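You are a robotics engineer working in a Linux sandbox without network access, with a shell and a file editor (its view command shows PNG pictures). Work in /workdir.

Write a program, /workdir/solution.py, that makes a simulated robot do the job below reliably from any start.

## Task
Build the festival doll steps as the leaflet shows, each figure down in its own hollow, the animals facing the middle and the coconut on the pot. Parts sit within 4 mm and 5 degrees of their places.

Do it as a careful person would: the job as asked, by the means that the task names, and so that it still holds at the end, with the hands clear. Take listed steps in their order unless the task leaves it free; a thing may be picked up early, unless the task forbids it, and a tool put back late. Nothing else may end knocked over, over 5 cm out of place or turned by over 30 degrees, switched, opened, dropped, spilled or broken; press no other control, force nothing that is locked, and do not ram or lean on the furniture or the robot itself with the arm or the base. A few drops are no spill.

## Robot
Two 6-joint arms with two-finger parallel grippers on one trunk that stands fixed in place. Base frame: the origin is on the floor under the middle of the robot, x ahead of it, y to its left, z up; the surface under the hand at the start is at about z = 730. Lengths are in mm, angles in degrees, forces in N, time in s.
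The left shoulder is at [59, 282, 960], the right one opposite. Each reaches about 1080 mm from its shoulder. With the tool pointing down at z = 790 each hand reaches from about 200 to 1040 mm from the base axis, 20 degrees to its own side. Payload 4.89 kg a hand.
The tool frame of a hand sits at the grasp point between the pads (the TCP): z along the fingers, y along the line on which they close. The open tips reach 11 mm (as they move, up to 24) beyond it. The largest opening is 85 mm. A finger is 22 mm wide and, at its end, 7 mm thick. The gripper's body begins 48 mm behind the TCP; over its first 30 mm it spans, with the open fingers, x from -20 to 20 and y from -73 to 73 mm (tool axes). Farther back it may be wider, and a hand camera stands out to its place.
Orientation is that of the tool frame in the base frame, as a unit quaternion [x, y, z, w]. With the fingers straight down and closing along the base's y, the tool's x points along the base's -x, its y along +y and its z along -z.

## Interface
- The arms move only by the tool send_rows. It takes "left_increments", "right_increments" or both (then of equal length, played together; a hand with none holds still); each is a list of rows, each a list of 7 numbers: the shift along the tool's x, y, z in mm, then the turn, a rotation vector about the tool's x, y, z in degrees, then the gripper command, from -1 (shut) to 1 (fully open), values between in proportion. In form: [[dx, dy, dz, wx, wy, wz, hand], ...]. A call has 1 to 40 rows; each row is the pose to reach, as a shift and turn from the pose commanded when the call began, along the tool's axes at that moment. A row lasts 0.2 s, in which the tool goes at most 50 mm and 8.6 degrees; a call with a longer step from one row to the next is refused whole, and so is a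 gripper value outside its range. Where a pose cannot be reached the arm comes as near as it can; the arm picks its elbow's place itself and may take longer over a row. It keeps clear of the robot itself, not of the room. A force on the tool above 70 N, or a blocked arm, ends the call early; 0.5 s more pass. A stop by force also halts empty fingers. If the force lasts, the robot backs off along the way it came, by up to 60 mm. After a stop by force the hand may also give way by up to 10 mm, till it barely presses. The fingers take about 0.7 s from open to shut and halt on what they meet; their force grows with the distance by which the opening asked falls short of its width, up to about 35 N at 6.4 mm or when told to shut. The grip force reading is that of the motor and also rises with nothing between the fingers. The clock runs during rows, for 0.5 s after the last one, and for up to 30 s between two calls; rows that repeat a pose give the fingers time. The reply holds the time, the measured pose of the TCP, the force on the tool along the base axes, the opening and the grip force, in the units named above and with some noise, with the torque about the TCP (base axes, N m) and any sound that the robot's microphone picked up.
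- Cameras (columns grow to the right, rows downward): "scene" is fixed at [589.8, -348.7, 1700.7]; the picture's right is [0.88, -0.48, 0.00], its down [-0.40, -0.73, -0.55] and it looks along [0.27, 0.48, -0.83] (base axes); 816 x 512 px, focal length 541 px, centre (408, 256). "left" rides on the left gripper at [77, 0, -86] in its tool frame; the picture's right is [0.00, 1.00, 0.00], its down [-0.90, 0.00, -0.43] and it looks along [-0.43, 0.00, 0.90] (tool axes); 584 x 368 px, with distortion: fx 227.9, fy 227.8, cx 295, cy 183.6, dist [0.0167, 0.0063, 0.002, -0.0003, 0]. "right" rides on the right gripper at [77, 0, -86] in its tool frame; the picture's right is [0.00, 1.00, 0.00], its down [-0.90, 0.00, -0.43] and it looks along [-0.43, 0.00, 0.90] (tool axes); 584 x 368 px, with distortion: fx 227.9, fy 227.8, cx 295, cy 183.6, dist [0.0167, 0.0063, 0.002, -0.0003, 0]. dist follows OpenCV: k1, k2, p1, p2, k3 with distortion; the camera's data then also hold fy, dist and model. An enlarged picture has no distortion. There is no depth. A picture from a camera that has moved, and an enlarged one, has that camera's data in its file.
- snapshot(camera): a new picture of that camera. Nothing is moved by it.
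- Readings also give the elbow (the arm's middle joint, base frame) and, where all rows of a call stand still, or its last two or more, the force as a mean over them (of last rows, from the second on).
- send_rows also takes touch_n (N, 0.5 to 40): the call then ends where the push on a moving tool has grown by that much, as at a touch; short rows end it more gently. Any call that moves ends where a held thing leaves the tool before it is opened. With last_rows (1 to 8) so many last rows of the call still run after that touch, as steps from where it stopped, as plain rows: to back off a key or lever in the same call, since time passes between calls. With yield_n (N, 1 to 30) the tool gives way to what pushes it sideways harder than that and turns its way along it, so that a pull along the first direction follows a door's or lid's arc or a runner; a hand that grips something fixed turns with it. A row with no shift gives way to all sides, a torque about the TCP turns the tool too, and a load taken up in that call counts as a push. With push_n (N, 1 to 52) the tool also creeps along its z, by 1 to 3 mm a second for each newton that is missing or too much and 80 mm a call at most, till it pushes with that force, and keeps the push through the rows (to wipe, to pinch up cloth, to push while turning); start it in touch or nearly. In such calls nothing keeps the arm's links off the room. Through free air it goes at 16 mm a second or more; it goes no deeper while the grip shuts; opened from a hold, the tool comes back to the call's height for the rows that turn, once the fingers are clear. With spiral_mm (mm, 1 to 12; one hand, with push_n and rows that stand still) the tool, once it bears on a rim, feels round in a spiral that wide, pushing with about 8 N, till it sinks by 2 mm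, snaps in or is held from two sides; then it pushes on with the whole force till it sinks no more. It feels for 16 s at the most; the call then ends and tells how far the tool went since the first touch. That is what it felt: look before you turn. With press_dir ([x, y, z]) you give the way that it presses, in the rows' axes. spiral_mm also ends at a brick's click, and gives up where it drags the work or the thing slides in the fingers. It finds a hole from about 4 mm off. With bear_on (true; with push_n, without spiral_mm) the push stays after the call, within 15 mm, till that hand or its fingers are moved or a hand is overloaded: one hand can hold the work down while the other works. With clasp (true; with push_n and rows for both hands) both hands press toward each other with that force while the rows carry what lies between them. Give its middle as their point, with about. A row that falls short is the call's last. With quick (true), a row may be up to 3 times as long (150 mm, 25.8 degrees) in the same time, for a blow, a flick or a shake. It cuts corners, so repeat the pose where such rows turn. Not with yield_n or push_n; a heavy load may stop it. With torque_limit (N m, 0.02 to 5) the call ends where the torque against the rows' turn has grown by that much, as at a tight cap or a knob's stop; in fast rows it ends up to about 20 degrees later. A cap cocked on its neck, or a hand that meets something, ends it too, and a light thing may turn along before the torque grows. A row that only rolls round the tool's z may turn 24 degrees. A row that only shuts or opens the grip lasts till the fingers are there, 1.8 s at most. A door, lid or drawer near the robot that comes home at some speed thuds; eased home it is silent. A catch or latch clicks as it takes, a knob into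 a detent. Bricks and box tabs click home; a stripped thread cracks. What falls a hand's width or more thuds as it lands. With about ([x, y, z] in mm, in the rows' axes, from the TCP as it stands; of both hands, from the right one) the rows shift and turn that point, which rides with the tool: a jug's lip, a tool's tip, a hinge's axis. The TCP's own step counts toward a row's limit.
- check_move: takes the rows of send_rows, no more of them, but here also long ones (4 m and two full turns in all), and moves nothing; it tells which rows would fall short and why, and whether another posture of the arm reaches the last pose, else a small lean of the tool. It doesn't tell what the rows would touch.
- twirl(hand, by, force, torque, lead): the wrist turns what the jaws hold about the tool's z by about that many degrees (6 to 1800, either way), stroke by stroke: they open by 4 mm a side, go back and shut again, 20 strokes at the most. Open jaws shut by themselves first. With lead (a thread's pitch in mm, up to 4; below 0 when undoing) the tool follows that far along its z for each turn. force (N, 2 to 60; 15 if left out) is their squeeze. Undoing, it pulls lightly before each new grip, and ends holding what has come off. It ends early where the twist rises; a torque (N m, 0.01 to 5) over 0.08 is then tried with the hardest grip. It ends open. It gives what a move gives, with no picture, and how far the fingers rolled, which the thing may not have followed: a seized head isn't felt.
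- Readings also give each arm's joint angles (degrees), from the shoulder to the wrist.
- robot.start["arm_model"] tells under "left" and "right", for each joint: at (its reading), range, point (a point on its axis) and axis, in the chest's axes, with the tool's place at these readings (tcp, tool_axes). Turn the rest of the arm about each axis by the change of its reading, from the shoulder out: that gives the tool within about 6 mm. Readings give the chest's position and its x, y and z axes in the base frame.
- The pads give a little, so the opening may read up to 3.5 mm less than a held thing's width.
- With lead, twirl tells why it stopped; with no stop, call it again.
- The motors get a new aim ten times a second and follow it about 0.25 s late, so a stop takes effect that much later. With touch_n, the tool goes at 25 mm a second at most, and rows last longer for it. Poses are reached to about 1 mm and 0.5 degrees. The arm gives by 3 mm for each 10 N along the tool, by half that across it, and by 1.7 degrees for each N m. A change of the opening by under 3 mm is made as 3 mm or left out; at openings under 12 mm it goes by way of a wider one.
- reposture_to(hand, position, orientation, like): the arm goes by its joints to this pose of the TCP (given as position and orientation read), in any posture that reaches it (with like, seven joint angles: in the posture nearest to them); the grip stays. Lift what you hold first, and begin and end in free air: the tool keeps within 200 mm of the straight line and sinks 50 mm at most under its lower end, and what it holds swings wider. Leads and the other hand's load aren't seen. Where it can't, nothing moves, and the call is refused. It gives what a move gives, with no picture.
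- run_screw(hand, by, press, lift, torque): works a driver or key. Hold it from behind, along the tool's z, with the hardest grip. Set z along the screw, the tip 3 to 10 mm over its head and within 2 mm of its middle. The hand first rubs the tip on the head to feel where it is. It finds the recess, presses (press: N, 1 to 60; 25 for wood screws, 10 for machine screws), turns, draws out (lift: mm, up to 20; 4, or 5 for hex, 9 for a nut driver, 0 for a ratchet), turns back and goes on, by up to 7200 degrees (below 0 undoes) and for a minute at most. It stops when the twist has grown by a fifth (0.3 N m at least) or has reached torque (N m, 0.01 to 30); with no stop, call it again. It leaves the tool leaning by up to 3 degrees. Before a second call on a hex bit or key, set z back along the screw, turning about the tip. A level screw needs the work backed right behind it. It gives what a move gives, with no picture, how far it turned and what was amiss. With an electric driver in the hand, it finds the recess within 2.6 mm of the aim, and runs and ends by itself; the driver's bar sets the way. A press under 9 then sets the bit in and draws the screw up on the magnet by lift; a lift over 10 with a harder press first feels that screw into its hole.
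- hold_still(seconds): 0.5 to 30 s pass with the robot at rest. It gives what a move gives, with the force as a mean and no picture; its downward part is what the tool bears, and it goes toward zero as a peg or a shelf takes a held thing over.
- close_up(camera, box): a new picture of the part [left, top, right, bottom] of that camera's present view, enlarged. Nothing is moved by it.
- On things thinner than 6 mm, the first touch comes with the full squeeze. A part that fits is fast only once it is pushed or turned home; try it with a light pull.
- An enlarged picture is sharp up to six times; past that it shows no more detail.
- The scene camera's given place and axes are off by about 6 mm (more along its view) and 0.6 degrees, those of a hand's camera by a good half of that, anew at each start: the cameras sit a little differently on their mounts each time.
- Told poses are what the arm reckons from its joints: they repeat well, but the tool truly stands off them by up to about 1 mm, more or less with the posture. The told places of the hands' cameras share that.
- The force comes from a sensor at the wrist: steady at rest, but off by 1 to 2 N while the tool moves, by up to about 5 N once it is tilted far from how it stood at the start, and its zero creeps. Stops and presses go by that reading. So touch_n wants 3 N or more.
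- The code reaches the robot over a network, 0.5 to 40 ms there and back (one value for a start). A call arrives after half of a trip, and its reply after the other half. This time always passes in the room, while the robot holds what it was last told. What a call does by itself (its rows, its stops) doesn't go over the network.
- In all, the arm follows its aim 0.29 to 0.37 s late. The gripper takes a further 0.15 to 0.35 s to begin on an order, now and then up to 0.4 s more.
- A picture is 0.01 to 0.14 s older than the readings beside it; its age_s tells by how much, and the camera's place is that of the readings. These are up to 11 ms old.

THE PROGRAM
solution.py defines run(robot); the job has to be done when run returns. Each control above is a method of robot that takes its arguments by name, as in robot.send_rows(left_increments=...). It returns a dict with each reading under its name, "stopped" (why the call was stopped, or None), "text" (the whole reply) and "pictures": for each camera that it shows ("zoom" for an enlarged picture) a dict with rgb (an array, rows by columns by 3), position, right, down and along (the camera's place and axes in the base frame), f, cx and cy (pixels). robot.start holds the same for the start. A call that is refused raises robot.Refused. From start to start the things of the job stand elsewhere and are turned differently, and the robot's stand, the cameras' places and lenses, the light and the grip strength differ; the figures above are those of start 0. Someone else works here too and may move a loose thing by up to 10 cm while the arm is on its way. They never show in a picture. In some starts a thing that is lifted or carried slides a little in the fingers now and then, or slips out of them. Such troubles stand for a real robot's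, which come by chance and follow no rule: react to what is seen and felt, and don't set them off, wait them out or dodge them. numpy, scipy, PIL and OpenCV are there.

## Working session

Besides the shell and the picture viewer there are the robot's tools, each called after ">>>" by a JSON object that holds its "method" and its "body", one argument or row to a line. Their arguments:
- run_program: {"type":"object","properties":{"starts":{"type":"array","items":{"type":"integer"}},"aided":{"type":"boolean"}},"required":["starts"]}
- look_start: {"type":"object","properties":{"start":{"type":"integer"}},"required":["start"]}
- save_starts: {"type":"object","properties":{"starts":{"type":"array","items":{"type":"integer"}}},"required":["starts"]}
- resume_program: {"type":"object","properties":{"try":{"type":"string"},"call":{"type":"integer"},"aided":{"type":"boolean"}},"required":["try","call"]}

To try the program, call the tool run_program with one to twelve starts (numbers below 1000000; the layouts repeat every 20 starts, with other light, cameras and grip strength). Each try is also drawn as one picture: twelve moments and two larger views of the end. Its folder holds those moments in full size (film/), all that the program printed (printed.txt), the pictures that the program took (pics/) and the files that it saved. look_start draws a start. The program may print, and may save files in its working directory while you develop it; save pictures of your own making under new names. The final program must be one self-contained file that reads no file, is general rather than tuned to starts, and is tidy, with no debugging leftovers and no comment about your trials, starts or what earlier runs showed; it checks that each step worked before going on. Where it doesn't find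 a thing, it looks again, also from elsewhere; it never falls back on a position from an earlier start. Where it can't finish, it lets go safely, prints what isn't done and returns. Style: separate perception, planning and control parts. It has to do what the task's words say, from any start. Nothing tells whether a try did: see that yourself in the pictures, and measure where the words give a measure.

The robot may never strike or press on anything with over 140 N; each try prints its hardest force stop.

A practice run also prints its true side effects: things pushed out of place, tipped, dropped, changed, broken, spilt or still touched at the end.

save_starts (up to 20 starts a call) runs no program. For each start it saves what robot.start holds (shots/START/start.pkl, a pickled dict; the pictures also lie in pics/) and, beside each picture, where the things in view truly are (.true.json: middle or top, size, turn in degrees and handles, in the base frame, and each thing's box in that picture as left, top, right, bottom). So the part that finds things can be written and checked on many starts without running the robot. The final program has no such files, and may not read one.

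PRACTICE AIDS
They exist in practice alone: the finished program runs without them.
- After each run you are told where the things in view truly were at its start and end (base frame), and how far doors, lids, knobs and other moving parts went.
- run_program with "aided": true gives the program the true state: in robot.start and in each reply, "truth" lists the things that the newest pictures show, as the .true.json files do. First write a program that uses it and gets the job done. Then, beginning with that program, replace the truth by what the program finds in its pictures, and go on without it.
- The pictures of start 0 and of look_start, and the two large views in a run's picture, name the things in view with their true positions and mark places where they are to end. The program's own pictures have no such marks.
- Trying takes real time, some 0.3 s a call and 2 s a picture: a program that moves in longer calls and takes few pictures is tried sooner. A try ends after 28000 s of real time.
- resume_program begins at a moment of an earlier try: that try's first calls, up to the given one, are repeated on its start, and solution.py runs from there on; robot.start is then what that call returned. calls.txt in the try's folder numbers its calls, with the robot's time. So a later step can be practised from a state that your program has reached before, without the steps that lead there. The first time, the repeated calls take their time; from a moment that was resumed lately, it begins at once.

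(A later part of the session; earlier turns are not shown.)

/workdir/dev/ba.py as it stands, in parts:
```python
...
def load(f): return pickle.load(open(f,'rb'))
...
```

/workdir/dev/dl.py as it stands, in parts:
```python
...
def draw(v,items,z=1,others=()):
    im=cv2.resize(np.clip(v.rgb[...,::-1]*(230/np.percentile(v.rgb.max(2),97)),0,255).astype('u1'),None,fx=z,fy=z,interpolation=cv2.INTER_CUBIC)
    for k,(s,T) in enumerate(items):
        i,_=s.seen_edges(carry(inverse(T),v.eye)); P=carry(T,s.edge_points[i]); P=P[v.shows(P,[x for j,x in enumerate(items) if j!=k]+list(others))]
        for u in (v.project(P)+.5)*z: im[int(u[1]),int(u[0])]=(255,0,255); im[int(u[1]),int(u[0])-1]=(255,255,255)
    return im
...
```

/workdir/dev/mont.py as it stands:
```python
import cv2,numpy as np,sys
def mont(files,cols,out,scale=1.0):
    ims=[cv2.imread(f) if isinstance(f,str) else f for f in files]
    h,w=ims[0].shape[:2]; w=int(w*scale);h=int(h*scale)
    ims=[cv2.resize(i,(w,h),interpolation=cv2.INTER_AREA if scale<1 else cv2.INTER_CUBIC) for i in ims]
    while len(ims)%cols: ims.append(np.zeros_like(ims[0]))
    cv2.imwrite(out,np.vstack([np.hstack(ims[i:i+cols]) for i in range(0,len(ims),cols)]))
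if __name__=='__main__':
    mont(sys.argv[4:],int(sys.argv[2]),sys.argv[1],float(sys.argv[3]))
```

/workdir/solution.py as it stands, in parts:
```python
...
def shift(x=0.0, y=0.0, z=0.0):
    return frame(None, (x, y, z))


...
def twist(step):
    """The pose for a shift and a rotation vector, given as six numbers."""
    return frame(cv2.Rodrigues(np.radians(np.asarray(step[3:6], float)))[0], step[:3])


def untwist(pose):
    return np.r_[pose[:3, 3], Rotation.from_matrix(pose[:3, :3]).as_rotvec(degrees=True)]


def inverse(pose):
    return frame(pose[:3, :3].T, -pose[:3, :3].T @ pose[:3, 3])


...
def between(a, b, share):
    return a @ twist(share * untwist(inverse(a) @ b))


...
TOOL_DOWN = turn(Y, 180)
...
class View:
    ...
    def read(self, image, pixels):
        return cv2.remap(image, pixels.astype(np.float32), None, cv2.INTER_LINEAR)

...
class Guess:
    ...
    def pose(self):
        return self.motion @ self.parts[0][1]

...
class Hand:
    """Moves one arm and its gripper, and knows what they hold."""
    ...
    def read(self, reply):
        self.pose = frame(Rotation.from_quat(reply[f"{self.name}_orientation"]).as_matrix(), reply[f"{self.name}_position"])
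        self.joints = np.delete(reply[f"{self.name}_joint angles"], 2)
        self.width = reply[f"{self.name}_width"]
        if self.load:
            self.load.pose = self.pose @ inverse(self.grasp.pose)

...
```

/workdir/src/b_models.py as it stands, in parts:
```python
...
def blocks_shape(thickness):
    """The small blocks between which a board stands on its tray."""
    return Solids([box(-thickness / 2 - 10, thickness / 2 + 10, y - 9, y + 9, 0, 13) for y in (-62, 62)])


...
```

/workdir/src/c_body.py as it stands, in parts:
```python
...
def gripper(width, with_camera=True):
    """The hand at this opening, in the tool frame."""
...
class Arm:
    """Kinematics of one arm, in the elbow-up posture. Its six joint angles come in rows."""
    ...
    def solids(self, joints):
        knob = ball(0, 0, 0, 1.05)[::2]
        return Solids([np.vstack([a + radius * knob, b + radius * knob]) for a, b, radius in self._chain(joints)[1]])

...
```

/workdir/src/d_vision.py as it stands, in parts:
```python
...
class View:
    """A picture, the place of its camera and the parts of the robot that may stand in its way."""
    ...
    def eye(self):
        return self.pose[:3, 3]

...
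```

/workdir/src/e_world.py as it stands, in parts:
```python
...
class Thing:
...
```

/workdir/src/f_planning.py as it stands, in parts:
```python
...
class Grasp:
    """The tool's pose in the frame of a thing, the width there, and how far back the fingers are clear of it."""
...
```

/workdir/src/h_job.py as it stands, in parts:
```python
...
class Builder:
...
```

```bash
cd /workdir; cut -c1-230 runs/011_start2/log.txt | grep -v " look " | head -170
```

```text
   0.0 c0   survey
   2.2 c1    travel left 2 (763 264 1047 t0 a-51) e65 err0.6
   2.2 c2    discover base True [('(856.4 224.7 727.2 y10.2 l0.2)', '0.79', 'true[-1.4  4.2  2.8]y-80.0')]
   9.2 c3    travel left 2 (800 215 925 t18 a-13) e84 err0.8
  13.2 c5    travel left 2 (704 253 914 t32 a-14) e114 err0.9
  16.4 c7    travel left 2 (735 240 950 t25 a11) e99 err0.7
  20.6 c9    travel left 2 (798 252 922 t25 a-14) e92 err0.5
  20.6 c10   calib left True [ 2.91 -0.83 -4.68 -0.11  0.19  0.16] (855.5 229.2 730.6 y10.1 l0.1)
  27.7 c12   travel left 2 (755 510 1066 t0 a-176) e66 err0.5
  27.7 c13   discover tray of boards False []
  31.3 c14   travel left 2 (722 402 1035 t15 a47) e88 err0.8
  31.3 c15   discover tray of boards True [('(805.1 536.7 730.3 y-179.8 l0.2)', '0.29', '')]
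  31.3 c16   discover leaflet True [('(1115.9 524.5 729.4 y18.9 l0.1)', '0.69', '')]
  39.5 c17   travel left 2 (767 531 988 t0 a-86) e72 err0.9
  42.5 c19   travel left 2 (755 454 969 t15 a59) e86 err0.8
  42.5 c20   discover tread True [('(817.2 536.8 738.4 y0.2 l0.2)', '0.87', 'true[-0.2 -0.8 -0.9]y-90.0'), ('(817.2 536.8 738.4 y0.2 l0.2)', '0.87', 'true[-0.2 -0.8 -0.9]y-90.0'), ('(817.2 536.8 738.4 y0.2 l0.2)', '0.87', 'true[-0
  42.5 c20   discover apron True [('(867.4 527.6 737.8 y0.1 l0.0)', '0.48', 'true[-0.4  9.4 -0.3]y-90.0')]
  42.5 c20   discover side True [('(906.6 537.1 737.5 y-89.8 l0.1)', '0.67', 'true[-0.4 -0.2  0.8]y-90.0'), ('(944.7 536.7 737.8 y-90.2 l0.2)', '0.67', 'true[0.2 0.  0.4]y-90.0')]
  57.7 c21   travel right 2 (810 162 919 t26 a39) e45 err0.5
  61.7 c23   travel right 2 (742 124 917 t32 a39) e74 err0.4
  65.0 c25   travel right 2 (770 142 954 t25 a65) e53 err0.4
  69.2 c27   travel right 2 (799 198 925 t25 a39) e37 err0.5
  69.2 c28   calib right True [-0.93  2.77  0.77 -0.3  -0.1   0.29] (855.5 228.3 731.6 y10.1 l0.1)
  75.0 c29   travel right 2 (760 -110 1067 t0 a-78) e50 err1.0
  75.0 c30   discover tray of figures True [('(832.8 -98.5 731.3 y-1.1 l0.0)', '0.59', '')]
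  78.3 c31   travel right 2 (797 -113 989 t0 a-169) e50 err0.5
  81.4 c33   travel right 2 (804 -192 970 t15 a72) e69 err0.5
  81.4 c34   discover arch True [('(973.7 -101.2 739.6 y-1.1 l0.4)', '0.60', 'true[-1.3  0.3 -2.1]y-91.0')]
  81.4 c34   discover pot True [('(706.6 -156.9 739.6 y-0.2 l0.3)', '0.41', 'true[-0.6  0.9 -2.1]y-91.0')]
  81.4 c34   discover lamp True [('(791.5 -158.2 739.5 y2.4 l0.2)', '0.68', ''), ('(791.5 -158.2 739.5 y2.4 l0.2)', '0.68', '')]
  81.4 c34   discover drum True [('(709.0 -36.6 740.4 y-4.2 l0.1)', '0.44', 'true[-1.   0.7 -2.4]y-91.0')]
  81.4 c34   discover basket True [('(884.9 20.0 740.5 y29.4 l0.2)', '0.45', '')]
  81.4 c34   discover tower True [('(884.5 -39.2 739.2 y90.8 l0.2)', '0.35', 'true[-1.4  0.2 -1.7]y-91.0')]
  81.4 c34   discover elephant True [('(710.1 24.1 739.3 y-178.7 l0.0)', '0.45', 'true[-0.5 -0.1 -1.5]y179.0'), ('(710.1 24.1 739.3 y-178.7 l0.0)', '0.45', 'true[-0.5 -0.1 -1.5]y179.0')]
  81.4 c34   discover parrot True [('(795.0 22.3 739.4 y1.7 l0.3)', '0.46', 'true[ 0.1 -0.2 -1.4]y-1.0'), ('(795.0 22.3 739.4 y1.7 l0.3)', '0.46', 'true[ 0.1 -0.2 -1.4]y-1.0')]
  81.4 c34   discover cow True [('(792.9 -98.1 739.5 y-0.8 l0.4)', '0.45', 'true[-0.7  0.3 -1.5]y-1.0'), ('(792.9 -98.1 739.5 y-0.8 l0.4)', '0.45', 'true[-0.7  0.3 -1.5]y-1.0')]
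  81.4 c34   discover coconut True [('(705.8 -216.9 740.1 y7.0 l0.1)', '0.52', '')]
  81.4 c34  draw_base_near
  81.4 c34  ==== FILL left side cpu47
  81.4 c34   reach left side (906 549 827 t10 a-89) w 8
 110.5 c35    travel left 3 (906 557 869 t10 a-88) e40 err0.7
 110.5 c36    locate side True 0.77 [-0.1 -0.1 0.4 0.1 -0.0 0.2] (906.4 537.1 737.9 y-89.6 l0.1) true[-0.3 -0.   0.4]y-90.0
 111.8 c37    slide left True {'rest': 1} err [-0.2 -0.6 -0.1 -0.0 -0.1 0.0] F [-0.4, 0.1, -0.1] w23.6
 114.3 c38    slide left True {'touch_n': 6} err [-0.6 0.5 0.0 0.1 0.4 -0.3] F [0.3, -0.1, 0.4] w23.6
 115.8 c39    close True w8.0/8.0 [0.2, 0.1, 0.7]
 117.0 c40   slide left True  err [0.1 0.1 -0.2 0.0 0.0 0.0] F [0.4, 0.0, -1.6] w8.0
 117.0 c40   put
 122.4 c41    travel left 3 (852 327 848 t10 a7) e74 err1.1
 125.1 c42    travel right 2 (678 57 1038 t35 a44) e88 err0.6
 125.1 c44    measure True 0.5 held [-0.1 0.6 -0.2 -0.2 0.2 -0.0] seat [0.1 1.1 -1.0 -0.1 -0.0 -0.0] off [1.3 -0.8 21.6 -0.3 -0.0 -0.1]
 127.4 c45    slide left True  err [-0.2 -0.3 0.1 0.1 0.1 0.3] F [-0.2, 0.4, -1.2] w8.0
 128.9 c46    slide left True  err [0.0 -0.3 0.3 0.1 0.1 0.3] F [0.2, -0.5, -1.0] w8.0
 128.9 c48    measure True 0.48 held [-0.7 -1.4 -0.6 -0.7 0.6 -0.3] seat [-0.2 -0.3 0.7 0.3 -0.0 -0.1] off [-0.6 -1.2 13.5 -0.9 0.8 0.1]
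 130.9 c49    slide left True {'rest': 1} err [-0.0 0.5 -0.1 -0.3 -0.2 -0.5] F [0.2, 0.4, -1.1] w8.0
 132.0 c50    slide left True {'rest': 1} err [0.1 0.3 -0.3 0.4 -0.1 0.0] F [0.9, 0.3, -0.5] w8.0
 133.0 c51    slide left True {'rest': 1} err [-0.4 -0.3 0.3 -0.0 0.4 0.0] F [0.8, 0.3, -1.0] w8.0
 134.1 c52    slide left True {'rest': 1} err [0.2 0.6 0.1 -0.3 -0.0 -0.0] F [0.4, 0.2, -0.9] w8.0
 135.9 c53    STOPPED stopped in row 7 (left hand): the force on the tool changed by as much as was asked; the commanded pose now lies on the row's line, as far along as the tool got
 135.9 c53    slide left False {'touch_n': 4} err [0.3 -0.5 9.5 0.1 -0.2 0.1] F [-0.7, -0.6, -0.2] w8.0
 137.4 c54    slide left True  err [-0.4 -0.0 0.2 0.1 -0.2 0.1] F [0.4, -0.6, -2.1] w8.0
 137.4 c56    measure True 0.5 held [0.7 0.3 -0.3 0.0 -0.2 -0.0] seat [0.4 0.0 -0.5 -0.1 -0.0 0.0] off [0.2 0.5 20.4 0.3 -0.4 0.1]
 139.6 c57    slide left True  err [-0.6 0.0 -0.1 -0.2 -0.2 -0.1] F [-0.6, -0.4, -1.5] w8.0
 141.1 c58    slide left True  err [1.0 0.3 0.1 0.2 0.3 0.1] F [-0.1, 0.2, -0.7] w8.0
 141.1 c60    measure True 0.42 held [0.1 0.9 0.7 0.7 -0.7 0.2] seat [-0.2 0.2 -0.5 -0.1 -0.0 0.0] off [0.8 1.4 15.7 1.1 -0.4 0.3]
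 143.0 c61    slide left True {'rest': 1} err [0.1 -0.2 -0.3 -0.0 -0.2 -0.3] F [0.2, 0.0, -1.0] w8.0
 144.0 c62    slide left True {'rest': 1} err [-0.4 0.3 -0.2 -0.2 0.3 0.1] F [0.1, -0.3, -0.8] w8.0
 145.1 c63    slide left True {'rest': 1} err [0.4 -0.2 0.0 0.1 0.0 0.1] F [0.0, 0.2, -0.5] w8.0
 146.2 c64    slide left True {'rest': 1} err [-0.3 0.3 0.1 -0.0 -0.4 0.1] F [-0.3, -0.2, -0.7] w8.0
 149.0 c65    slide left True {'touch_n': 4} err [0.2 0.2 1.1 -0.1 0.2 -0.2] F [-0.6, -0.1, 0.9] w8.0
 152.6 c67    slide left True  err [0.2 -0.6 0.0 -0.1 0.2 -0.2] F [-0.1, 0.3, -0.8] w14.0
 152.6 c68    seated left side True 0.7 seat [0.2 -0.5 0.1 -0.0 0.0 -0.1] off [-0.6 -0.1 -1.5 -0.1 0.3 -0.0] true[-0.4  0.3  0.3]y10.0
 152.6 c68  ==== FILL right side cpu54
 152.6 c68   reach left side (945 545 818 t0 a-114) w 8
 159.3 c69    travel left 4 (945 546 869 t0 a-135) e24 err0.4
 159.3 c70    locate side True 0.73 [0.3 0.5 0.0 0.4 -0.1 0.5] (945.0 537.3 737.9 y-89.8 l0.2) true[-0.  -0.1  0.4]y-90.0
 160.7 c71    slide left True {'rest': 1} err [-0.2 0.5 0.0 -0.2 0.1 -0.1] F [-0.2, -0.6, 0.6] w24.0
 163.6 c72    slide left True {'touch_n': 6} err [0.0 0.3 0.2 0.1 -0.1 -0.1] F [-0.3, -0.5, 0.4] w24.0
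 165.1 c73    close True w8.0/8.0 [-0.1, -0.4, 0.4]
 166.3 c74   slide left True  err [0.1 -0.5 0.1 -0.0 -0.0 0.5] F [-0.1, 0.2, -1.6] w8.0
 166.3 c74   put
 174.3 c75    travel left 4 (890 134 838 t0 a-40) e36 err2.0
 175.8 c76    travel right 2 (679 57 1036 t35 a44) e88 err0.4
 175.8 c78    measure True 0.61 held [0.7 0.6 1.6 0.5 -0.9 0.5] seat [-0.0 0.2 -0.0 0.0 0.0 0.1] off [2.5 -1.0 22.6 0.4 -1.0 0.4]
 177.9 c79    slide left True  err [0.2 0.5 0.3 -0.2 0.2 0.4] F [0.0, 0.0, -0.8] w8.0
 179.4 c80    slide left True  err [0.8 -0.1 -0.6 0.3 -0.0 -0.2] F [-0.1, -0.8, -0.7] w8.0
 179.4 c82    measure True 0.6 held [-0.6 -0.6 -1.6 -0.8 0.7 -0.0] seat [-0.1 0.3 -0.1 0.0 -0.0 -0.0] off [0.3 -0.6 12.4 -0.6 0.7 -0.2]
 181.6 c83    slide left True {'rest': 1} err [-0.7 0.0 0.5 -0.0 -0.1 -0.1] F [-0.1, -0.3, -1.0] w8.0
 182.7 c84    slide left True {'rest': 1} err [0.2 -0.2 0.2 -0.0 -0.0 -0.1] F [-0.4, -0.1, -0.5] w8.0
 183.7 c85    slide left True {'rest': 1} err [0.2 -0.2 0.2 -0.0 -0.0 -0.1] F [-0.3, -0.1, -0.5] w8.0
 184.8 c86    slide left True {'rest': 1} err [-0.7 0.2 -0.4 -0.0 -0.0 -0.1] F [-0.2, -0.1, -0.5] w8.0
 187.9 c87    STOPPED stopped in row 11 (left hand): the force on the tool changed by as much as was asked; the commanded pose now lies on the row's line, as far along as the tool got
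 187.9 c87    slide left False {'touch_n': 4} err [0.0 -0.1 1.2 -0.0 -0.0 -0.1] F [-0.1, -0.4, 0.9] w8.0
 191.3 c89    slide left True  err [0.5 0.1 0.1 0.2 0.5 0.0] F [0.1, -0.1, -0.2] w14.0
 191.3 c90    seated right side True 0.66 seat [0.2 -0.1 0.1 -0.0 0.1 0.0] off [-0.1 0.1 -2.2 0.2 0.1 -0.0] true[-0.8  0.   0.6]y10.0
 191.3 c90  ==== FILL arch cpu59
 191.3 c90   reach right arch (971 -204 795 t40 a88) w 7
 196.5 c91    travel right 3 (971 -236 833 t40 a88) e23 err0.5
 196.5 c92    locate arch True 0.72 [-0.6 0.3 -0.2 0.0 0.2 -0.0] (973.1 -100.9 739.4 y-1.1 l0.2) true[-0.9 -0.  -1.9]y-91.0
 198.1 c93    slide right True {'rest': 1} err [-0.3 -0.2 0.2 0.2 0.1 0.0] F [-1.3, 0.5, 1.7] w22.8
 200.8 c94    slide right True {'touch_n': 6} err [0.5 -0.1 0.0 -0.4 0.1 0.2] F [-1.7, 0.4, 1.1] w22.8
 202.0 c95    close True w6.8/7.0 [-2.8, 0.6, 1.0]
 203.5 c96   slide right True  err [-0.4 0.1 0.4 0.2 -0.0 0.0] F [-1.6, 0.4, 0.1] w6.8
 203.5 c96   hand_over
 206.3 c97    travel right 2 (760 -163 898 t40 a90) e84 err0.7
 206.3 c97    reach left arch (761 -55 952 t30 a-90) w 7
 211.4 c98     travel left 3 (761 -30 996 t29 a-90) e61 err0.9
 211.4 c99     locate arch True 0.79 [-0.4 -0.1 -0.6 -0.0 -0.0 0.4] (760.3 -59.3 842.1 y-0.2 l0.4) true[-0.2  0.8 -0.6]y-90.0
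 212.8 c100    slide left True {'rest': 1} err [0.6 0.5 0.4 -0.4 -0.1 0.1] F [-0.2, 0.8, 0.6] w23.2
 215.7 c101    slide left True {'touch_n': 6} err [-0.5 0.3 -0.3 -0.1 0.3 -0.2] F [-0.1, 0.5, -0.3] w23.2
 217.1 c102    close True w7.2/7.0 [0.8, 1.2, 0.7]
 220.5 c104   slide right True  err [0.1 0.4 0.6 -0.2 -0.0 0.1] F [-1.5, 0.5, 0.9] w18.0
 220.5 c104  put
 224.3 c105   travel left 3 (951 252 980 t29 a-80) e26 err1.9
 227.1 c106   travel right 2 (678 57 1036 t35 a44) e88 err1.0
 227.1 c108   measure True 0.55 held [-0.5 -0.0 0.5 -0.0 -0.3 0.2] seat [-0.1 -0.2 -0.0 0.1 -0.1 -0.1] off [-0.5 0.6 37.3 0.4 -0.1 0.1]
 229.6 c109   slide left True  err [-1.1 -0.2 -0.0 -0.2 -0.3 0.2] F [-0.1, 0.7, -1.0] w6.8
 234.4 c110   slide left True {'touch_n': 4} err [0.0 0.1 1.6 0.1 0.0 0.2] F [-0.7, 1.0, 2.2] w6.8
 237.8 c112   slide left True  err [0.6 0.2 -0.1 0.1 0.0 0.2] F [-0.3, 0.4, -0.7] w14.0
 237.8 c113   seated arch True 0.73 seat [-0.2 -0.1 0.1 0.0 -0.1 0.0] off [-0.3 1.2 -1.5 0.0 0.3 -0.1] true[-0.1 -1.4 -1.7]y-80.0
 237.8 c113 ==== FILL apron cpu64
 237.8 c113  reach left apron (867 528 770 t0 a-81) w 7
 246.4 c115   travel left 3 (868 527 806 t0 a-90) e60 err0.9
 246.4 c116   locate apron True 0.68 [-0.2 0.3 -2.1 0.1 -0.2 0.1] (867.2 527.9 735.8 y0.2 l0.2) true[-0.1  9.1  1.7]y-90.0
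 247.7 c117   slide left True {'rest': 1} err [-0.5 0.3 -0.5 -0.2 0.2 -0.2] F [0.0, 0.3, 0.8] w19.2
 249.8 c118   slide left True {'touch_n': 6} err [0.6 0.4 0.3 0.1 -0.2 -0.2] F [-0.5, 0.1, 0.6] w19.2
 251.2 c119   close True w6.8/7.0 [0.1, 0.2, 0.7]
 252.5 c120  slide left True  err [-0.7 -0.1 0.0 0.0 0.0 0.0] F [-0.5, 0.7, -0.6] w6.8
 252.5 c120  put
 257.7 c121   travel left 4 (805 220 821 t0 a50) e70 err1.5
 257.7 c123   measure True 0.5 held [1.2 0.2 3.0 0.2 -1.7 -0.2] seat [0.3 -0.1 0.1 -0.1 -0.0 0.0] off [2.0 -0.1 41.5 0.2 -1.5 -0.1]
 260.4 c124   slide left True  err [0.1 -0.3 -0.1 0.3 0.2 -0.1] F [-0.5, -0.3, 0.2] w6.8
 264.0 c125   STOPPED stopped in row 16 (left hand): the force on the tool changed by as much as was asked; the commanded pose now lies on the row's line, as far along as the tool got
 264.0 c125   slide left False {'touch_n': 4} err [0.2 -0.3 16.7 -0.0 -0.1 0.2] F [-0.5, 0.2, 1.3] w6.8
 265.9 c126   slide left True  err [-0.4 0.2 -0.0 -0.0 -0.1 0.2] F [-0.4, 0.3, -0.2] w6.8
 265.9 c128   measure True 0.5 held [0.0 0.4 -0.3 0.2 -0.4 -0.0] seat [-0.2 -0.2 0.0 -0.0 -0.1 -0.0] off [-0.1 0.9 38.1 0.2 -0.5 0.1]
 268.5 c129   slide left True  err [0.7 0.3 0.1 0.0 0.2 -0.4] F [-0.6, 0.4, 0.2] w6.8
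 272.4 c130   STOPPED stopped in row 17 (left hand): the force on the tool changed by as much as was asked; the commanded pose now lies on the row's line, as far along as the tool got
 272.4 c130   slide left False {'touch_n': 4} err [0.3 -0.1 16.3 0.1 0.1 -0.2] F [-0.5, -0.4, 1.1] w6.8
 274.3 c131   slide left True  err [-0.2 0.2 0.1 -0.1 0.1 0.3] F [-0.2, 0.6, -1.1] w6.8
 274.3 c133   measure True 0.49 held [-0.1 0.9 -0.2 0.1 -0.1 0.2] seat [-0.1 0.4 -0.2 0.1 -0.1 -0.0] off [-0.2 0.6 38.7 -0.0 0.0 0.5]
 276.9 c134   slide left True  err [-0.2 0.5 -0.2 -0.0 0.0 0.1] F [0.0, -0.1, -0.1] w6.8
 280.7 c135   STOPPED stopped in row 16 (left hand): the force on the tool changed by as much as was asked; the commanded pose now lies on the row's line, as far along as the tool got
 280.7 c135   slide left False {'touch_n': 4} err [0.4 -0.2 16.3 0.2 0.1 0.1] F [-0.4, 0.5, 1.2] w6.8
 282.6 c136   slide left True  err [-1.0 -0.5 -0.4 -0.3 -0.4 -0.4] F [0.0, 0.7, -0.8] w6.8
 282.6 c138   measure True 0.52 held [-0.4 1.0 0.1 0.0 0.1 -0.0] seat [-0.4 -0.2 0.2 -0.0 0.1 -0.0] off [-0.9 0.6 38.0 -0.2 -0.4 -0.4]
 285.3 c139   slide left True  err [-0.1 -0.1 0.3 0.1 0.1 0.1] F [-0.5, 0.6, 0.1] w6.8
 289.1 c140   STOPPED stopped in row 16 (left hand): the force on the tool changed by as much as was asked; the commanded pose now lies on the row's line, as far along as the tool got
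 289.1 c140   slide left False {'touch_n': 4} err [0.3 0.3 16.2 0.2 0.1 0.1] F [-0.8, 0.7, 1.8] w6.8
 291.0 c141   slide left True  err [0.2 0.3 0.2 0.1 0.1 0.1] F [-0.7, 0.3, -0.7] w6.8
 291.0 c141   TROUBLE put the apron does not go into its place
 291.0 c141  put
 291.0 c143   measure True 0.53 held [0.3 0.3 -0.0 0.0 -0.1 -0.1] seat [0.3 -0.1 -0.2 0.0 -0.0 -0.0] off [0.2 0.8 38.9 0.1 0.1 0.1]
 293.8 c144   slide left True  err [-0.3 0.0 0.2 -0.1 -0.5 0.1] F [-0.8, 0.3, 0.4] w6.8
 297.5 c145   STOPPED stopped in row 16 (left hand): the force on the tool changed by as much as was asked; the commanded pose now lies on the row's line, as far along as the tool got
 297.5 c145   slide left False {'touch_n': 4} err [0.4 -0.2 16.3 0.3 -0.1 -0.1] F [-0.9, 1.1, 1.1] w6.8
 299.4 c146   slide left True  err [-0.5 -0.2 0.3 -0.2 0.2 -0.1] F [0.0, 0.6, -0.6] w6.8
 299.4 c148   measure True 0.51 held [0.0 0.2 0.2 -0.1 -0.1 -0.0] seat [-0.2 0.3 0.1 -0.0 -0.0 -0.1] off [-0.3 -0.3 38.9 -0.3 0.2 -0.1]
 301.8 c149   slide left True  err [-0.5 -0.3 -0.5 0.0 -0.1 -0.1] F [0.1, 0.3, 0.3] w6.8
 305.7 c150   STOPPED stopped in row 17 (left hand): the force on the tool changed by as much as was asked; the commanded pose now lies on the row's line, as far along as the tool got
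 305.7 c150   slide left False {'touch_n': 4} err [0.1 -0.1 16.4 0.0 -0.1 -0.1] F [-0.1, 1.0, 1.3] w6.8
 307.6 c151   slide left True  err [-0.2 0.4 -0.3 -0.3 0.2 -0.1] F [-0.5, 0.4, -0.3] w6.8
 307.6 c153   measure True 0.52 held [-0.2 -0.0 0.3 -0.0 0.0 0.0] seat [-0.2 -0.2 0.3 0.0 0.0 -0.0] off [-0.2 0.4 38.2 -0.4 0.1 -0.0]
 309.9 c154   slide left True  err [-0.2 0.5 0.7 0.0 -0.2 -0.0] F [-0.5, -0.2, -0.1] w6.8
 313.7 c155   STOPPED stopped in row 17 (left hand): the force on the tool changed by as much as was asked; the commanded pose now lies on the row's line, as far along as the tool got
 313.7 c155   slide left False {'touch_n': 4} err [0.4 -0.1 16.4 0.0 -0.2 -0.0] F [-0.2, 0.2, 1.0] w6.8
 315.6 c156   slide left True  err [0.3 -0.3 -0.4 0.4 0.3 -0.0] F [-0.2, 0.0, 0.1] w6.8
 315.6 c158   measure True 0.5 held [-0.0 1.2 -0.0 0.0 0.0 0.0] seat [0.3 -0.0 -0.2 0.0 -0.0 -0.0] off [-0.1 1.1 38.3 0.4 0.3 -0.0]
 318.0 c159   slide left True  err [-0.6 0.2 0.9 0.0 -0.1 0.0] F [-0.2, 0.6, 0.3] w6.8
 322.0 c160   STOPPED stopped in row 17 (left hand): the force on the tool changed by as much as was asked; the commanded pose now lies on the row's line, as far along as the tool got
 322.0 c160   slide left False {'touch_n': 4} err [0.2 -0.1 16.7 -0.1 -0.2 0.0] F [-0.6, 0.6, 1.5] w6.8
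```

```bash
cd /workdir; cut -c1-230 runs/011_start2/log.txt | grep -v " look " | tail -n +178; for s in 0 5 9; do echo; grep -E "discover|calib|locate|reach|TROUB" runs/011_start$s/log.txt | cut -c1-150 | sed 's/  */ /g' | cut -d' ' -f4- | head -32; done; cat runs/011_start2/calls.txt | sed -n 45,48p | cut -c1-300
```

```text
 331.6 c166   slide left False {'touch_n': 4} err [0.3 -0.2 16.1 0.2 -0.1 0.1] F [0.5, 0.1, 1.4] w6.8
 333.4 c167   slide left True  err [-0.2 0.5 0.2 0.1 0.4 0.1] F [-0.2, 0.0, -0.3] w6.8
 333.4 c169   measure True 0.55 held [-0.7 2.6 0.2 0.2 0.1 0.1] seat [-0.2 0.3 -0.1 -0.0 0.0 -0.1] off [-0.9 2.8 39.0 0.3 0.5 0.3]
 335.6 c170   slide left True  err [-0.1 -0.0 -0.1 -0.2 -0.3 -0.1] F [-0.5, 0.8, 0.1] w6.8
 341.3 c171   STOPPED stopped in row 24 (left hand): the force on the tool changed by as much as was asked; the commanded pose now lies on the row's line, as far along as the tool got
 341.3 c171   slide left False {'touch_n': 4} err [-0.1 -0.8 1.7 0.3 0.2 0.1] F [-0.3, 0.7, 1.1] w6.8
 344.5 c173   slide left True  err [-0.4 0.8 0.0 -0.4 0.2 0.0] F [0.0, 0.7, 0.1] w14.0
 344.5 c174   seated apron True 0.72 seat [-0.1 -0.1 0.1 0.0 0.0 0.0] off [0.1 -0.5 -1.9 0.5 0.2 -0.2] true[-0.8  1.7  0.3]y-80.0
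 344.5 c174 ==== FILL low tread cpu79

discover base True [('(839.9 233.8 735.2 y3.3 l0.1)', '0.76', 'true[-0.8 0.2 -5.2]y-87.0')]
calib left True [ 0.69 -3.44 3.32 -0.08 -0.22 0.19] (838.4 233.1 731.2 y3.0 l0.2)
discover tray of boards True [('(809.8 522.8 731.0 y2.2 l0.1)', '0.27', '')]
discover leaflet True [('(1084.7 462.7 730.8 y10.5 l0.2)', '0.60', '')]
discover tread True [('(747.9 520.4 738.2 y-177.8 l0.1)', '0.89', 'true[ 0.1 0.6 -0.7]y-88.0'), ('(747.9 520.4 738.2 y-177.8 l0.1)', '0.
discover apron True [('(872.2 515.6 738.4 y1.8 l0.1)', '0.45', 'true[-0.2 10.4 -0.9]y-88.0')]
discover side True [('(912.0 526.6 737.4 y-87.5 l0.4)', '0.64', 'true[-0.6 0.3 0.8]y-88.0'), ('(912.0 526.6 737.4 y-87.5 l0.4)', '0.64'
calib right True [ 2.3 1.95 6.31 -0.39 0.08 -0.33] (840.0 234.4 732.5 y3.2 l0.3)
discover tray of figures True [('(848.7 -86.8 732.4 y7.8 l0.1)', '0.63', '')]
discover arch True [('(988.6 -67.3 740.2 y7.8 l0.6)', '0.65', 'true[-1.9 -1.5 -2.8]y-82.0')]
discover pot False []
discover lamp True [('(733.2 -166.3 740.1 y2.1 l0.3)', '0.31', ''), ('(733.2 -166.3 740.1 y2.1 l0.3)', '0.31', '')]
discover drum True [('(717.0 -44.4 740.9 y-0.4 l0.3)', '0.49', 'true[-2. -0.5 -3. ]y-82.0')]
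discover basket True [('(882.1 38.9 741.2 y35.4 l0.2)', '0.49', '')]
discover tower True [('(890.5 -19.6 739.7 y95.8 l0.2)', '0.35', 'true[-2.4 -1.4 -2.2]y-82.0')]
discover elephant True [('(825.1 -211.2 739.8 y-173.3 l0.1)', '0.45', 'true[-1.5 -0.6 -2. ]y-172.0'), ('(825.1 -211.2 739.8 y-173.3 l0.1)
discover parrot True [('(898.5 -79.4 740.1 y9.8 l0.5)', '0.53', 'true[-2.4 -1. -2.1]y8.0'), ('(898.5 -79.4 740.1 y9.8 l0.5)', '0.53', 't
discover cow True [('(809.1 -91.9 739.4 y8.2 l0.3)', '0.55', 'true[-2. -1.2 -1.4]y8.0'), ('(809.1 -91.9 739.4 y8.2 l0.3)', '0.55', 'true
discover coconut False []
discover pot True [('(816.9 -155.7 740.2 y2.6 l0.1)', '0.27', '')]
discover coconut True [('(741.2 -222.8 739.6 y-1.4 l0.1)', '0.47', '')]
reach left side (911 535 818 t0 a-9) w 8
locate side True 0.73 [-0.4 -0.1 1.0 0.1 0.1 -0.1] (911.6 526.6 738.5 y-87.6 l0.2) true[-0.3 0.5 -0.2]y-88.0
TROUBLE put the left arm has no free way
TROUBLE put the left arm has no free way
TROUBLE put the left arm has no free way

discover base True [('(792.1 230.6 730.8 y2.2 l0.1)', '0.76', 'true[ 1.9 -2.6 -0.8]y-88.0')]
calib left True [-1.49 3.03 0.04 0.03 -0.2 0.27] (793.5 227.7 731.6 y1.8 l0.3)
discover tray of boards False []
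discover tray of boards True [('(807.7 546.7 730.8 y176.2 l0.1)', '0.31', '')]
discover leaflet True [('(1109.8 475.7 730.3 y20.8 l0.2)', '0.65', '')]
discover tread True [('(746.0 550.7 738.3 y176.2 l0.1)', '0.88', 'true[ 0. 1.3 -0.8]y-94.0'), ('(746.0 550.7 738.3 y176.2 l0.1)', '0.88
discover apron True [('(869.4 533.3 738.4 y-3.9 l0.0)', '0.46', 'true[ 0.6 9.7 -0.9]y-94.0')]
discover side True [('(909.5 540.0 737.6 y-93.6 l0.1)', '0.67', 'true[-0.3 -0.1 0.6]y-94.0'), ('(947.4 537.0 738.4 y-94.2 l0.1)', '0.69'
calib right True [-1.86 1.14 6.31 0.02 0.26 -0.29] (794.3 228.4 730.7 y1.6 l0.2)
discover tray of figures True [('(810.1 -78.0 730.9 y3.0 l0.0)', '0.65', '')]
discover arch True [('(950.2 -70.6 738.5 y2.9 l0.5)', '0.59', 'true[ 0.3 -0.4 -1. ]y-87.0')]
discover pot True [('(688.6 -144.5 738.4 y1.8 l0.1)', '0.33', 'true[-0.6 0.5 -0.9]y-87.0')]
discover lamp True [('(773.2 -140.1 738.5 y-7.4 l0.2)', '0.56', ''), ('(773.2 -140.1 738.5 y-7.4 l0.2)', '0.56', '')]
discover drum True [('(682.5 -25.3 739.6 y3.8 l0.3)', '0.36', 'true[-0.5 0.4 -1.7]y-87.0')]
discover basket True [('(852.3 42.9 740.8 y25.5 l0.1)', '0.35', '')]
discover tower True [('(857.2 -15.0 738.1 y6.1 l0.1)', '0.31', 'true[-0.1 -1. -0.6]y-87.0')]
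discover elephant True [('(679.3 35.5 738.1 y-176.3 l0.1)', '0.39', 'true[-0.7 -0.4 -0.3]y-177.0'), ('(679.3 35.5 738.1 y-176.3 l0.1)', '
discover parrot True [('(764.0 38.8 738.8 y6.2 l0.0)', '0.34', 'true[ 0.2 1.5 -0.8]y3.0'), ('(764.0 38.8 738.8 y6.2 l0.0)', '0.34', 'tru
discover cow False []
discover coconut True [('(691.9 -203.9 738.4 y-2.7 l0.2)', '0.41', '')]
discover cow False []
discover cow False []
TROUBLE survey not found: cow

discover base True [('(861.8 227.6 731.1 y-3.4 l0.2)', '0.62', 'true[ 1.2 -1.5 -1.1]y-93.0')]
calib left True [ 1.66 0.19 1.17 -0.12 -0.5 0.15] (863.0 225.8 730.3 y-3.7 l0.1)
discover tray of boards False []
discover tray of boards False []
discover tray of boards True [('(817.1 543.2 730.0 y172.0 l0.0)', '0.29', '')]
discover leaflet True [('(1128.8 537.2 730.5 y15.5 l0.2)', '0.64', '')]
discover tread True [('(755.3 552.1 737.7 y-8.0 l0.2)', '0.75', 'true[-0.3 -0.1 -0.2]y-98.0'), ('(755.3 552.1 737.7 y-8.0 l0.2)', '0.75',
discover apron True [('(875.4 513.0 737.2 y171.9 l0.1)', '0.42', 'true[ 2.6 23.1 0.3]y-98.0')]
discover side True [('(917.3 529.4 736.7 y-97.9 l0.0)', '0.71', 'true[-0.3 0.5 1.5]y-98.0'), ('(917.3 529.4 736.7 y-97.9 l0.0)', '0.71'
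calib right True [ 2.67 -0.13 0.08 0.14 -0.14 -0.2 ] (862.2 226.4 731.3 y-3.2 l0.1)
discover tray of figures True [('(815.9 -81.9 731.1 y4.9 l0.0)', '0.60', '')]
discover arch True [('(956.6 -69.6 738.9 y5.0 l0.6)', '0.65', 'true[-0. -0.3 -1.4]y-85.0')]
discover pot True [('(696.5 -152.8 738.4 y-0.7 l0.4)', '0.51', 'true[ 0.4 -0.3 -0.9]y-85.0')]
discover lamp True [('(781.3 -145.0 738.1 y0.6 l0.1)', '0.65', ''), ('(781.3 -145.0 738.1 y0.6 l0.1)', '0.65', '')]
discover drum True [('(686.5 -33.2 739.9 y-3.1 l0.2)', '0.44', 'true[ 0.5 0.3 -2. ]y-85.0')]
discover basket True [('(856.0 42.3 740.2 y35.7 l0.1)', '0.46', '')]
discover tower True [('(861.0 -16.8 738.7 y14.3 l0.2)', '0.35', 'true[ 1.2 -1.2 -1.2]y-85.0')]
discover elephant False []
discover parrot True [('(865.8 -77.3 738.3 y7.2 l0.5)', '0.49', 'true[ 1.3 -0.2 -0.4]y5.0'), ('(865.8 -77.3 738.3 y7.2 l0.5)', '0.49', 't
discover cow True [('(776.3 -85.3 738.7 y6.1 l0.3)', '0.50', 'true[ 0.9 0.2 -0.7]y5.0'), ('(776.3 -85.3 738.7 y6.1 l0.3)', '0.50', 'true
discover coconut True [('(701.9 -212.1 738.7 y9.9 l0.1)', '0.48', '')]
discover elephant True [('(786.7 -205.6 738.7 y-177.6 l0.0)', '0.42', 'true[-0.1 0.7 -0.8]y-175.0'), ('(786.7 -205.6 738.7 y-177.6 l0.0)
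reach left base (771 262 768 t0 a-11) w 31.6
locate base True 0.6 [0.8 -1.2 -0.4 -0.2 -0.1 -0.6] (863.0 225.2 730.9 y-3.8 l0.3) true[ 0. 0.8 -0.9]y-93.0
reach left side (918 537 817 t0 a-53) w 8
locate side True 0.78 [-0.2 0.5 0.7 0.2 -0.1 -0.0] (917.1 530.0 737.5 y-97.9 l0.2) true[-0. 0.2 0.8]y-98.0
TROUBLE put the left arm has no free way
TROUBLE put the left arm has no free way
TROUBLE put the left arm has no free way
45 127.4 s send_rows
46 128.9 s send_rows
47 128.9 s close_up
48 128.9 s close_up
```

```bash
cd /workdir; grep " look " runs/011_start2/log.txt | awk '{printf "%s:%s ",$4,$2}'; python3 dev/mont.py view/a.png 3 0.9 runs/011_start2/ov/0{18,19,20,21,22,25,26,27,28}.jpg
```

```text
1:c2 2:c4 3:c6 4:c8 5:c10 6:c13 7:c15 8:c16 9:c18 10:c20 11:c22 12:c24 13:c26 14:c28 15:c30 16:c32 17:c34 18:c36 19:c43 20:c44 21:c47 22:c48 23:c55 24:c56 25:c59 26:c60 27:c68 28:c70 29:c77 30:c78 31:c81 32:c82 33:c90 34:c92 35:c99 36:c107 37:c108 38:c113 39:c116 40:c122 41:c123 42:c127 43:c128 44:c132 45:c133 46:c137 47:c138 48:c142 49:c143 50:c147 51:c148 52:c152 53:c153 54:c157 55:c158 56:c163 57:c164 58:c168 59:c169 60:c174 
```

View /workdir/view/a.png

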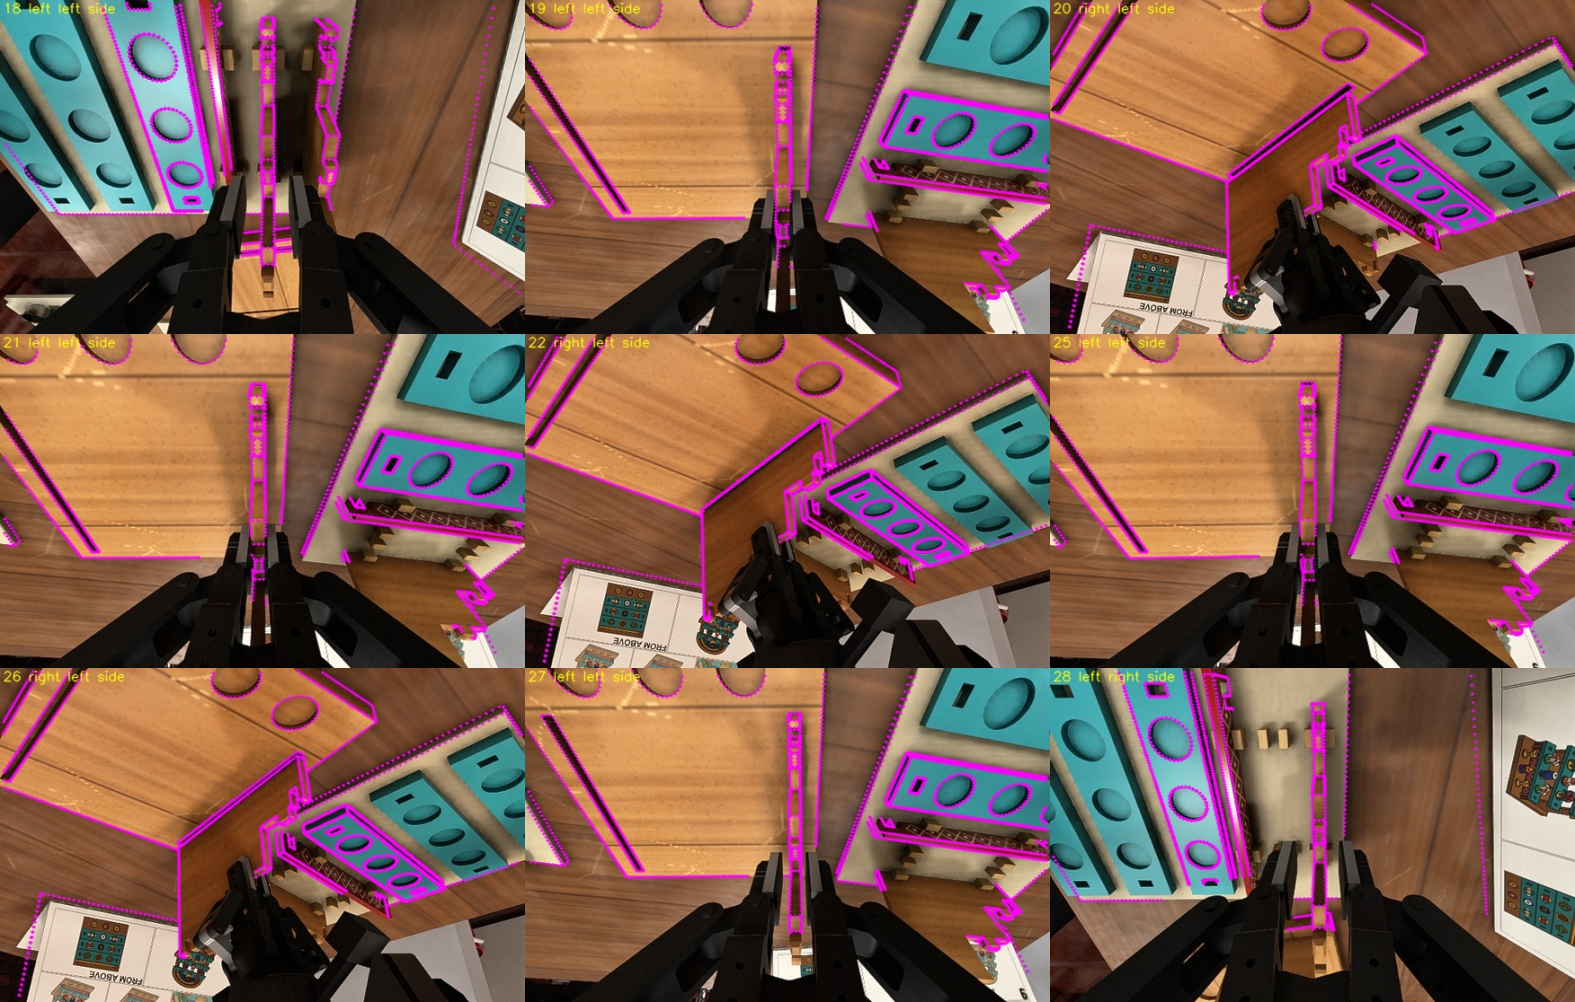

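```bash
cd /workdir; cat > dev/e3.py <<'E'

def run(robot):
    h=Hand(robot,'left'); out=open('log.txt','w')
    def send(P,tag,rest=1):
        rows=[[*map(float,untwist(inverse(h.aim)@p)),1.] for p in P+P[-1:]*rest]
        r=robot.send_rows(left_increments=rows); h.read(r); h.aim=P[-1]
        out.write(tag+' '+' '.join('%5.2f'%v for v in np.r_[h.pose[:3,3]-h.aim[:3,3],untwist(h.pose@inverse(h.aim))[3:]])+'\n'); return r
    out.write(str((robot.start['left_position'],robot.start['left_orientation']))+'\n')
    T=shift(860,300,900)@TOOL_DOWN
    r=send([between(h.aim,T,k/8) for k in range(1,9)],'go',2); out.write(str((r['left_position'],r['left_orientation'],list(r['pictures'])))+'\n')
    for k in range(2): send([h.aim],'hold',4)
    for k in range(5): send([shift(0,0,-2)@h.aim],'down2')
    for k in range(3): send([shift(0,0,2)@h.aim],'up2')
    for k in range(8): send([shift(0,.2,0)@h.aim],'y.2')
    for k in range(4): send([shift(0,-.2,0)@h.aim],'y-.2')
    T=h.aim
    for s in(1,1,-1,-1): send([shift(15*s)@T,shift(15*s)@T,T],'x%d'%s,2)
    for k in range(4): send([shift(0,0,z)@T for z in(12,12,9,6,3,0)],'desc',1)
    for k in range(4): send([T@twist(a*np.array([1,1,1,.5,.5,.5])) for a in(2,2,-1.4,-1.4,1,1,-.6,-.6,.3,.3,0)],'dither',1)
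    for k in range(3): send([h.aim],'hold',10)
    out.close()
E
cat src/*.py dev/e3.py > solution.py
```

```text
(no output)
```

>>> {"method": "run_program", "body": {
  "starts": [2],
  "aided": true
}}

```text
start 2: the program ran to its end; ended at 63 s after 38 calls; force stops 0; side effects: none; picture: runs/012_start2/film.png
truly, at the start (base frame, mm): grooved stand base middle [855.0, 229.0, 739.0], turned -80.0 degrees; stepped side middle [906.0, 537.0, 805.0], turned -90.0 degrees; stepped side middle [945.0, 537.0, 805.0], turned -90.0 degrees; patterned apron middle [867.0, 537.0, 752.0], turned -90.0 degrees; painted arch middle [972.0, -101.0, 795.0], turned -91.0 degrees; stand tread middle [669.0, 536.0, 743.0], turned -90.0 degrees; stand tread middle [743.0, 536.0, 743.0], turned -90.0 degrees; stand tread middle [817.0, 536.0, 743.0], turned -90.0 degrees; toy parrot middle [880.0, -99.0, 764.0], turned -1.0 degrees; toy pot middle [706.0, -156.0, 756.0], turned -91.0 degrees; toy parrot middle [793.0, 22.0, 764.0], turned -1.0 degrees; toy elephant middle [788.0, -218.0, 761.0], turned 179.0 degrees; toy tower middle [883.0, -39.0, 767.0], turned -91.0 degrees; toy elephant middle [708.0, 24.0, 761.0], turned 179.0 degrees; toy cow middle [794.0, -98.0, 765.0], turned -1.0 degrees; toy drum middle [708.0, -36.0, 761.0], turned -91.0 degrees
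truly, at the end (base frame, mm): grooved stand base middle [855.0, 229.0, 739.0], turned -80.0 degrees; stepped side middle [906.0, 537.0, 805.0], turned -90.0 degrees; stepped side middle [945.0, 537.0, 805.0], turned -90.0 degrees; patterned apron middle [867.0, 537.0, 752.0], turned -90.0 degrees; painted arch middle [972.0, -101.0, 795.0], turned -91.0 degrees; stand tread middle [669.0, 536.0, 743.0], turned -90.0 degrees; stand tread middle [743.0, 536.0, 743.0], turned -90.0 degrees; stand tread middle [817.0, 536.0, 743.0], turned -90.0 degrees; toy parrot middle [880.0, -99.0, 764.0], turned -1.0 degrees; toy pot middle [706.0, -156.0, 756.0], turned -91.0 degrees; toy parrot middle [793.0, 22.0, 764.0], turned -1.0 degrees; toy elephant middle [788.0, -218.0, 761.0], turned 179.0 degrees; toy tower middle [883.0, -39.0, 767.0], turned -91.0 degrees; toy elephant middle [708.0, 24.0, 761.0], turned 179.0 degrees; toy cow middle [794.0, -98.0, 765.0], turned -1.0 degrees; toy drum middle [708.0, -36.0, 761.0], turned -91.0 degrees
```

```bash
cd /workdir; cat runs/012_start2/log.txt
```

```text
([617.1, 296.9, 1053.3], [0.0, 1.0, 0.0, 0.0])
go  0.30  0.20  0.20  0.00  0.00  0.00
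([860.3, 300.2, 900.2], [0.0, 1.0, 0.0, 0.0], [])
hold  0.20  0.20  0.30  0.00  0.00  0.00
hold  0.20  0.20  0.30  0.00  0.00  0.00
down2  0.20  0.30  0.30  0.00  0.00  0.00
down2  0.10  0.40  0.30  0.00  0.00  0.00
down2  0.30  0.20  0.20  0.00  0.00  0.00
down2 -0.20  0.20  0.20  0.00  0.00  0.00
down2  0.20  0.10  0.00  0.00  0.00  0.00
up2 -0.10  0.20  0.30  0.00 -0.11  0.00
up2  0.00  0.10  0.20  0.00 -0.11  0.00
up2  0.20  0.20  0.20  0.00  0.00  0.00
y.2  0.20  0.00  0.20  0.00  0.00  0.00
y.2  0.20 -0.20  0.20  0.00  0.00  0.00
y.2  0.20 -0.40  0.20  0.00  0.00  0.00
y.2  0.40  0.20  0.00  0.00  0.00  0.00
y.2 -0.10  0.40  0.20  0.00 -0.11  0.00
y.2 -0.10  0.20  0.20  0.00  0.00  0.00
y.2 -0.10  0.00  0.20  0.00  0.00  0.00
y.2 -0.10 -0.20  0.20  0.00  0.00  0.00
y-.2 -0.10  0.00  0.30  0.00  0.00  0.00
y-.2 -0.10  0.20  0.20  0.00  0.00  0.00
y-.2 -0.10  0.40  0.20  0.00  0.00  0.00
y-.2 -0.10  0.60  0.20  0.00  0.00  0.00
x1  0.10  0.40  0.20  0.00 -0.11  0.00
x1  0.20  0.40  0.50  0.00 -0.11  0.00
x-1  0.00  0.20  0.40  0.00  0.00  0.00
x-1  0.00  0.40  0.30  0.00  0.00  0.00
desc -0.20  0.40  0.40  0.00  0.00  0.00
desc -0.30  0.30  0.40  0.00  0.00  0.00
desc -0.30  0.10  0.40  0.00  0.00  0.00
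desc -0.40  0.10  0.10  0.00  0.00  0.00
dither  0.20 -0.30  0.00  0.11  0.00  0.00
dither  0.20  0.20  0.20 -0.11  0.11  0.11
dither -0.10  0.40  0.50 -0.11  0.23  0.11
dither -0.30  0.10  0.10  0.00 -0.11  0.11
hold -0.30  0.10  0.10  0.00 -0.11  0.11
hold -0.30  0.10  0.10  0.00 -0.11  0.11
hold -0.30  0.10  0.10  0.00 -0.11  0.11
```

```bash
cd /workdir; cat >> dev/dl.py <<'E'
KN={k.name:k for k in globals().values() if isinstance(k,Kind)} if False else {k.name:k for k in list(globals().values()) if type(k).__name__=='Kind'}
class FR:
    class Refused(Exception): pass
    def __init__(s): s.start=pickle.load(open('shots/0/start.pkl','rb'))
def restore(st):
    b=Builder(FR()); W=b.world; W.unexplored=[]
    W.things=[Thing(KN[n],T.copy()) for n,T in st['things']]
    for p,i in zip(W.places,st['places']): p.thing=None if i is None else W.things[i]
    W.fixtures+= [(blocks_shape(8),T) for T in st['blocks']]; b.eyes.corrections=dict(st['corr'])
    for n,(T,q,w,o,l,g) in st['hands'].items():
        h=b.hands[n]; h.pose=h.aim=T; h.joints=q; h.width=w; h.opening=o; h.load=None if l is None else W.things[l]; h.grasp=g and Grasp(*g)
    return b
def rv(run,n,corr=None):
    d=pickle.load(open(f'{run}/ov/{n:03d}.pkl','rb')); st=d['state']; c=d['camera']; T=d['told']
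    parts=[(gripper(round(h[2])+1,k!=c),h[0]) for k,h in st['hands'].items()]+[(Arm(k).solids(h[1]),np.eye(4)) for k,h in st['hands'].items() if k!=c]
    v=View(c,dict(rgb=d['rgb'],right=T[:3,0],down=T[:3,1],along=T[:3,2],position=T[:3,3],f=d['f'],cx=d['c'][0]+.5,cy=d['c'][1]+.5),(corr or st['corr'])[c],parts); v.state=st
    return v
def looks(run): return [(int(l.split()[3]),l.split()[4]) for l in open(run+'/log.txt') if ' look ' in l]
def endstate(run): return pickle.load(open(run+'/ov/state_end.pkl','rb'))
E
cat > dev/t18.py <<'E'
exec(open('dev/dl.py').read())
ims=[]
for r,ns in(('runs/011_start0',(6,14,15)),('runs/011_start5',(7,16,17)),('runs/011_start9',(6,7,10))):
    print(looks(r)); b=restore(endstate(r))
    for n in ns: ims.append(draw(rv(r,n),b.world.parts()))
mont(ims,3,'view/a.png',.95)
E
python3 dev/t18.py
```

```text
[(1, 'left'), (2, 'left'), (3, 'left'), (4, 'left'), (5, 'left'), (6, 'left'), (7, 'scene'), (8, 'left'), (9, 'left'), (10, 'right'), (11, 'right'), (12, 'right'), (13, 'right'), (14, 'right'), (15, 'right'), (16, 'right'), (17, 'right'), (18, 'left')]
[(1, 'left'), (2, 'left'), (3, 'left'), (4, 'left'), (5, 'left'), (6, 'left'), (7, 'left'), (8, 'scene'), (9, 'left'), (10, 'left'), (11, 'right'), (12, 'right'), (13, 'right'), (14, 'right'), (15, 'right'), (16, 'right'), (17, 'right'), (18, 'right'), (19, 'right')]
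[(1, 'left'), (2, 'left'), (3, 'left'), (4, 'left'), (5, 'left'), (6, 'left'), (7, 'left'), (8, 'left'), (9, 'scene'), (10, 'left'), (11, 'left'), (12, 'right'), (13, 'right'), (14, 'right'), (15, 'right'), (16, 'right'), (17, 'right'), (18, 'right'), (19, 'right'), (20, 'left'), (21, 'left')]
```

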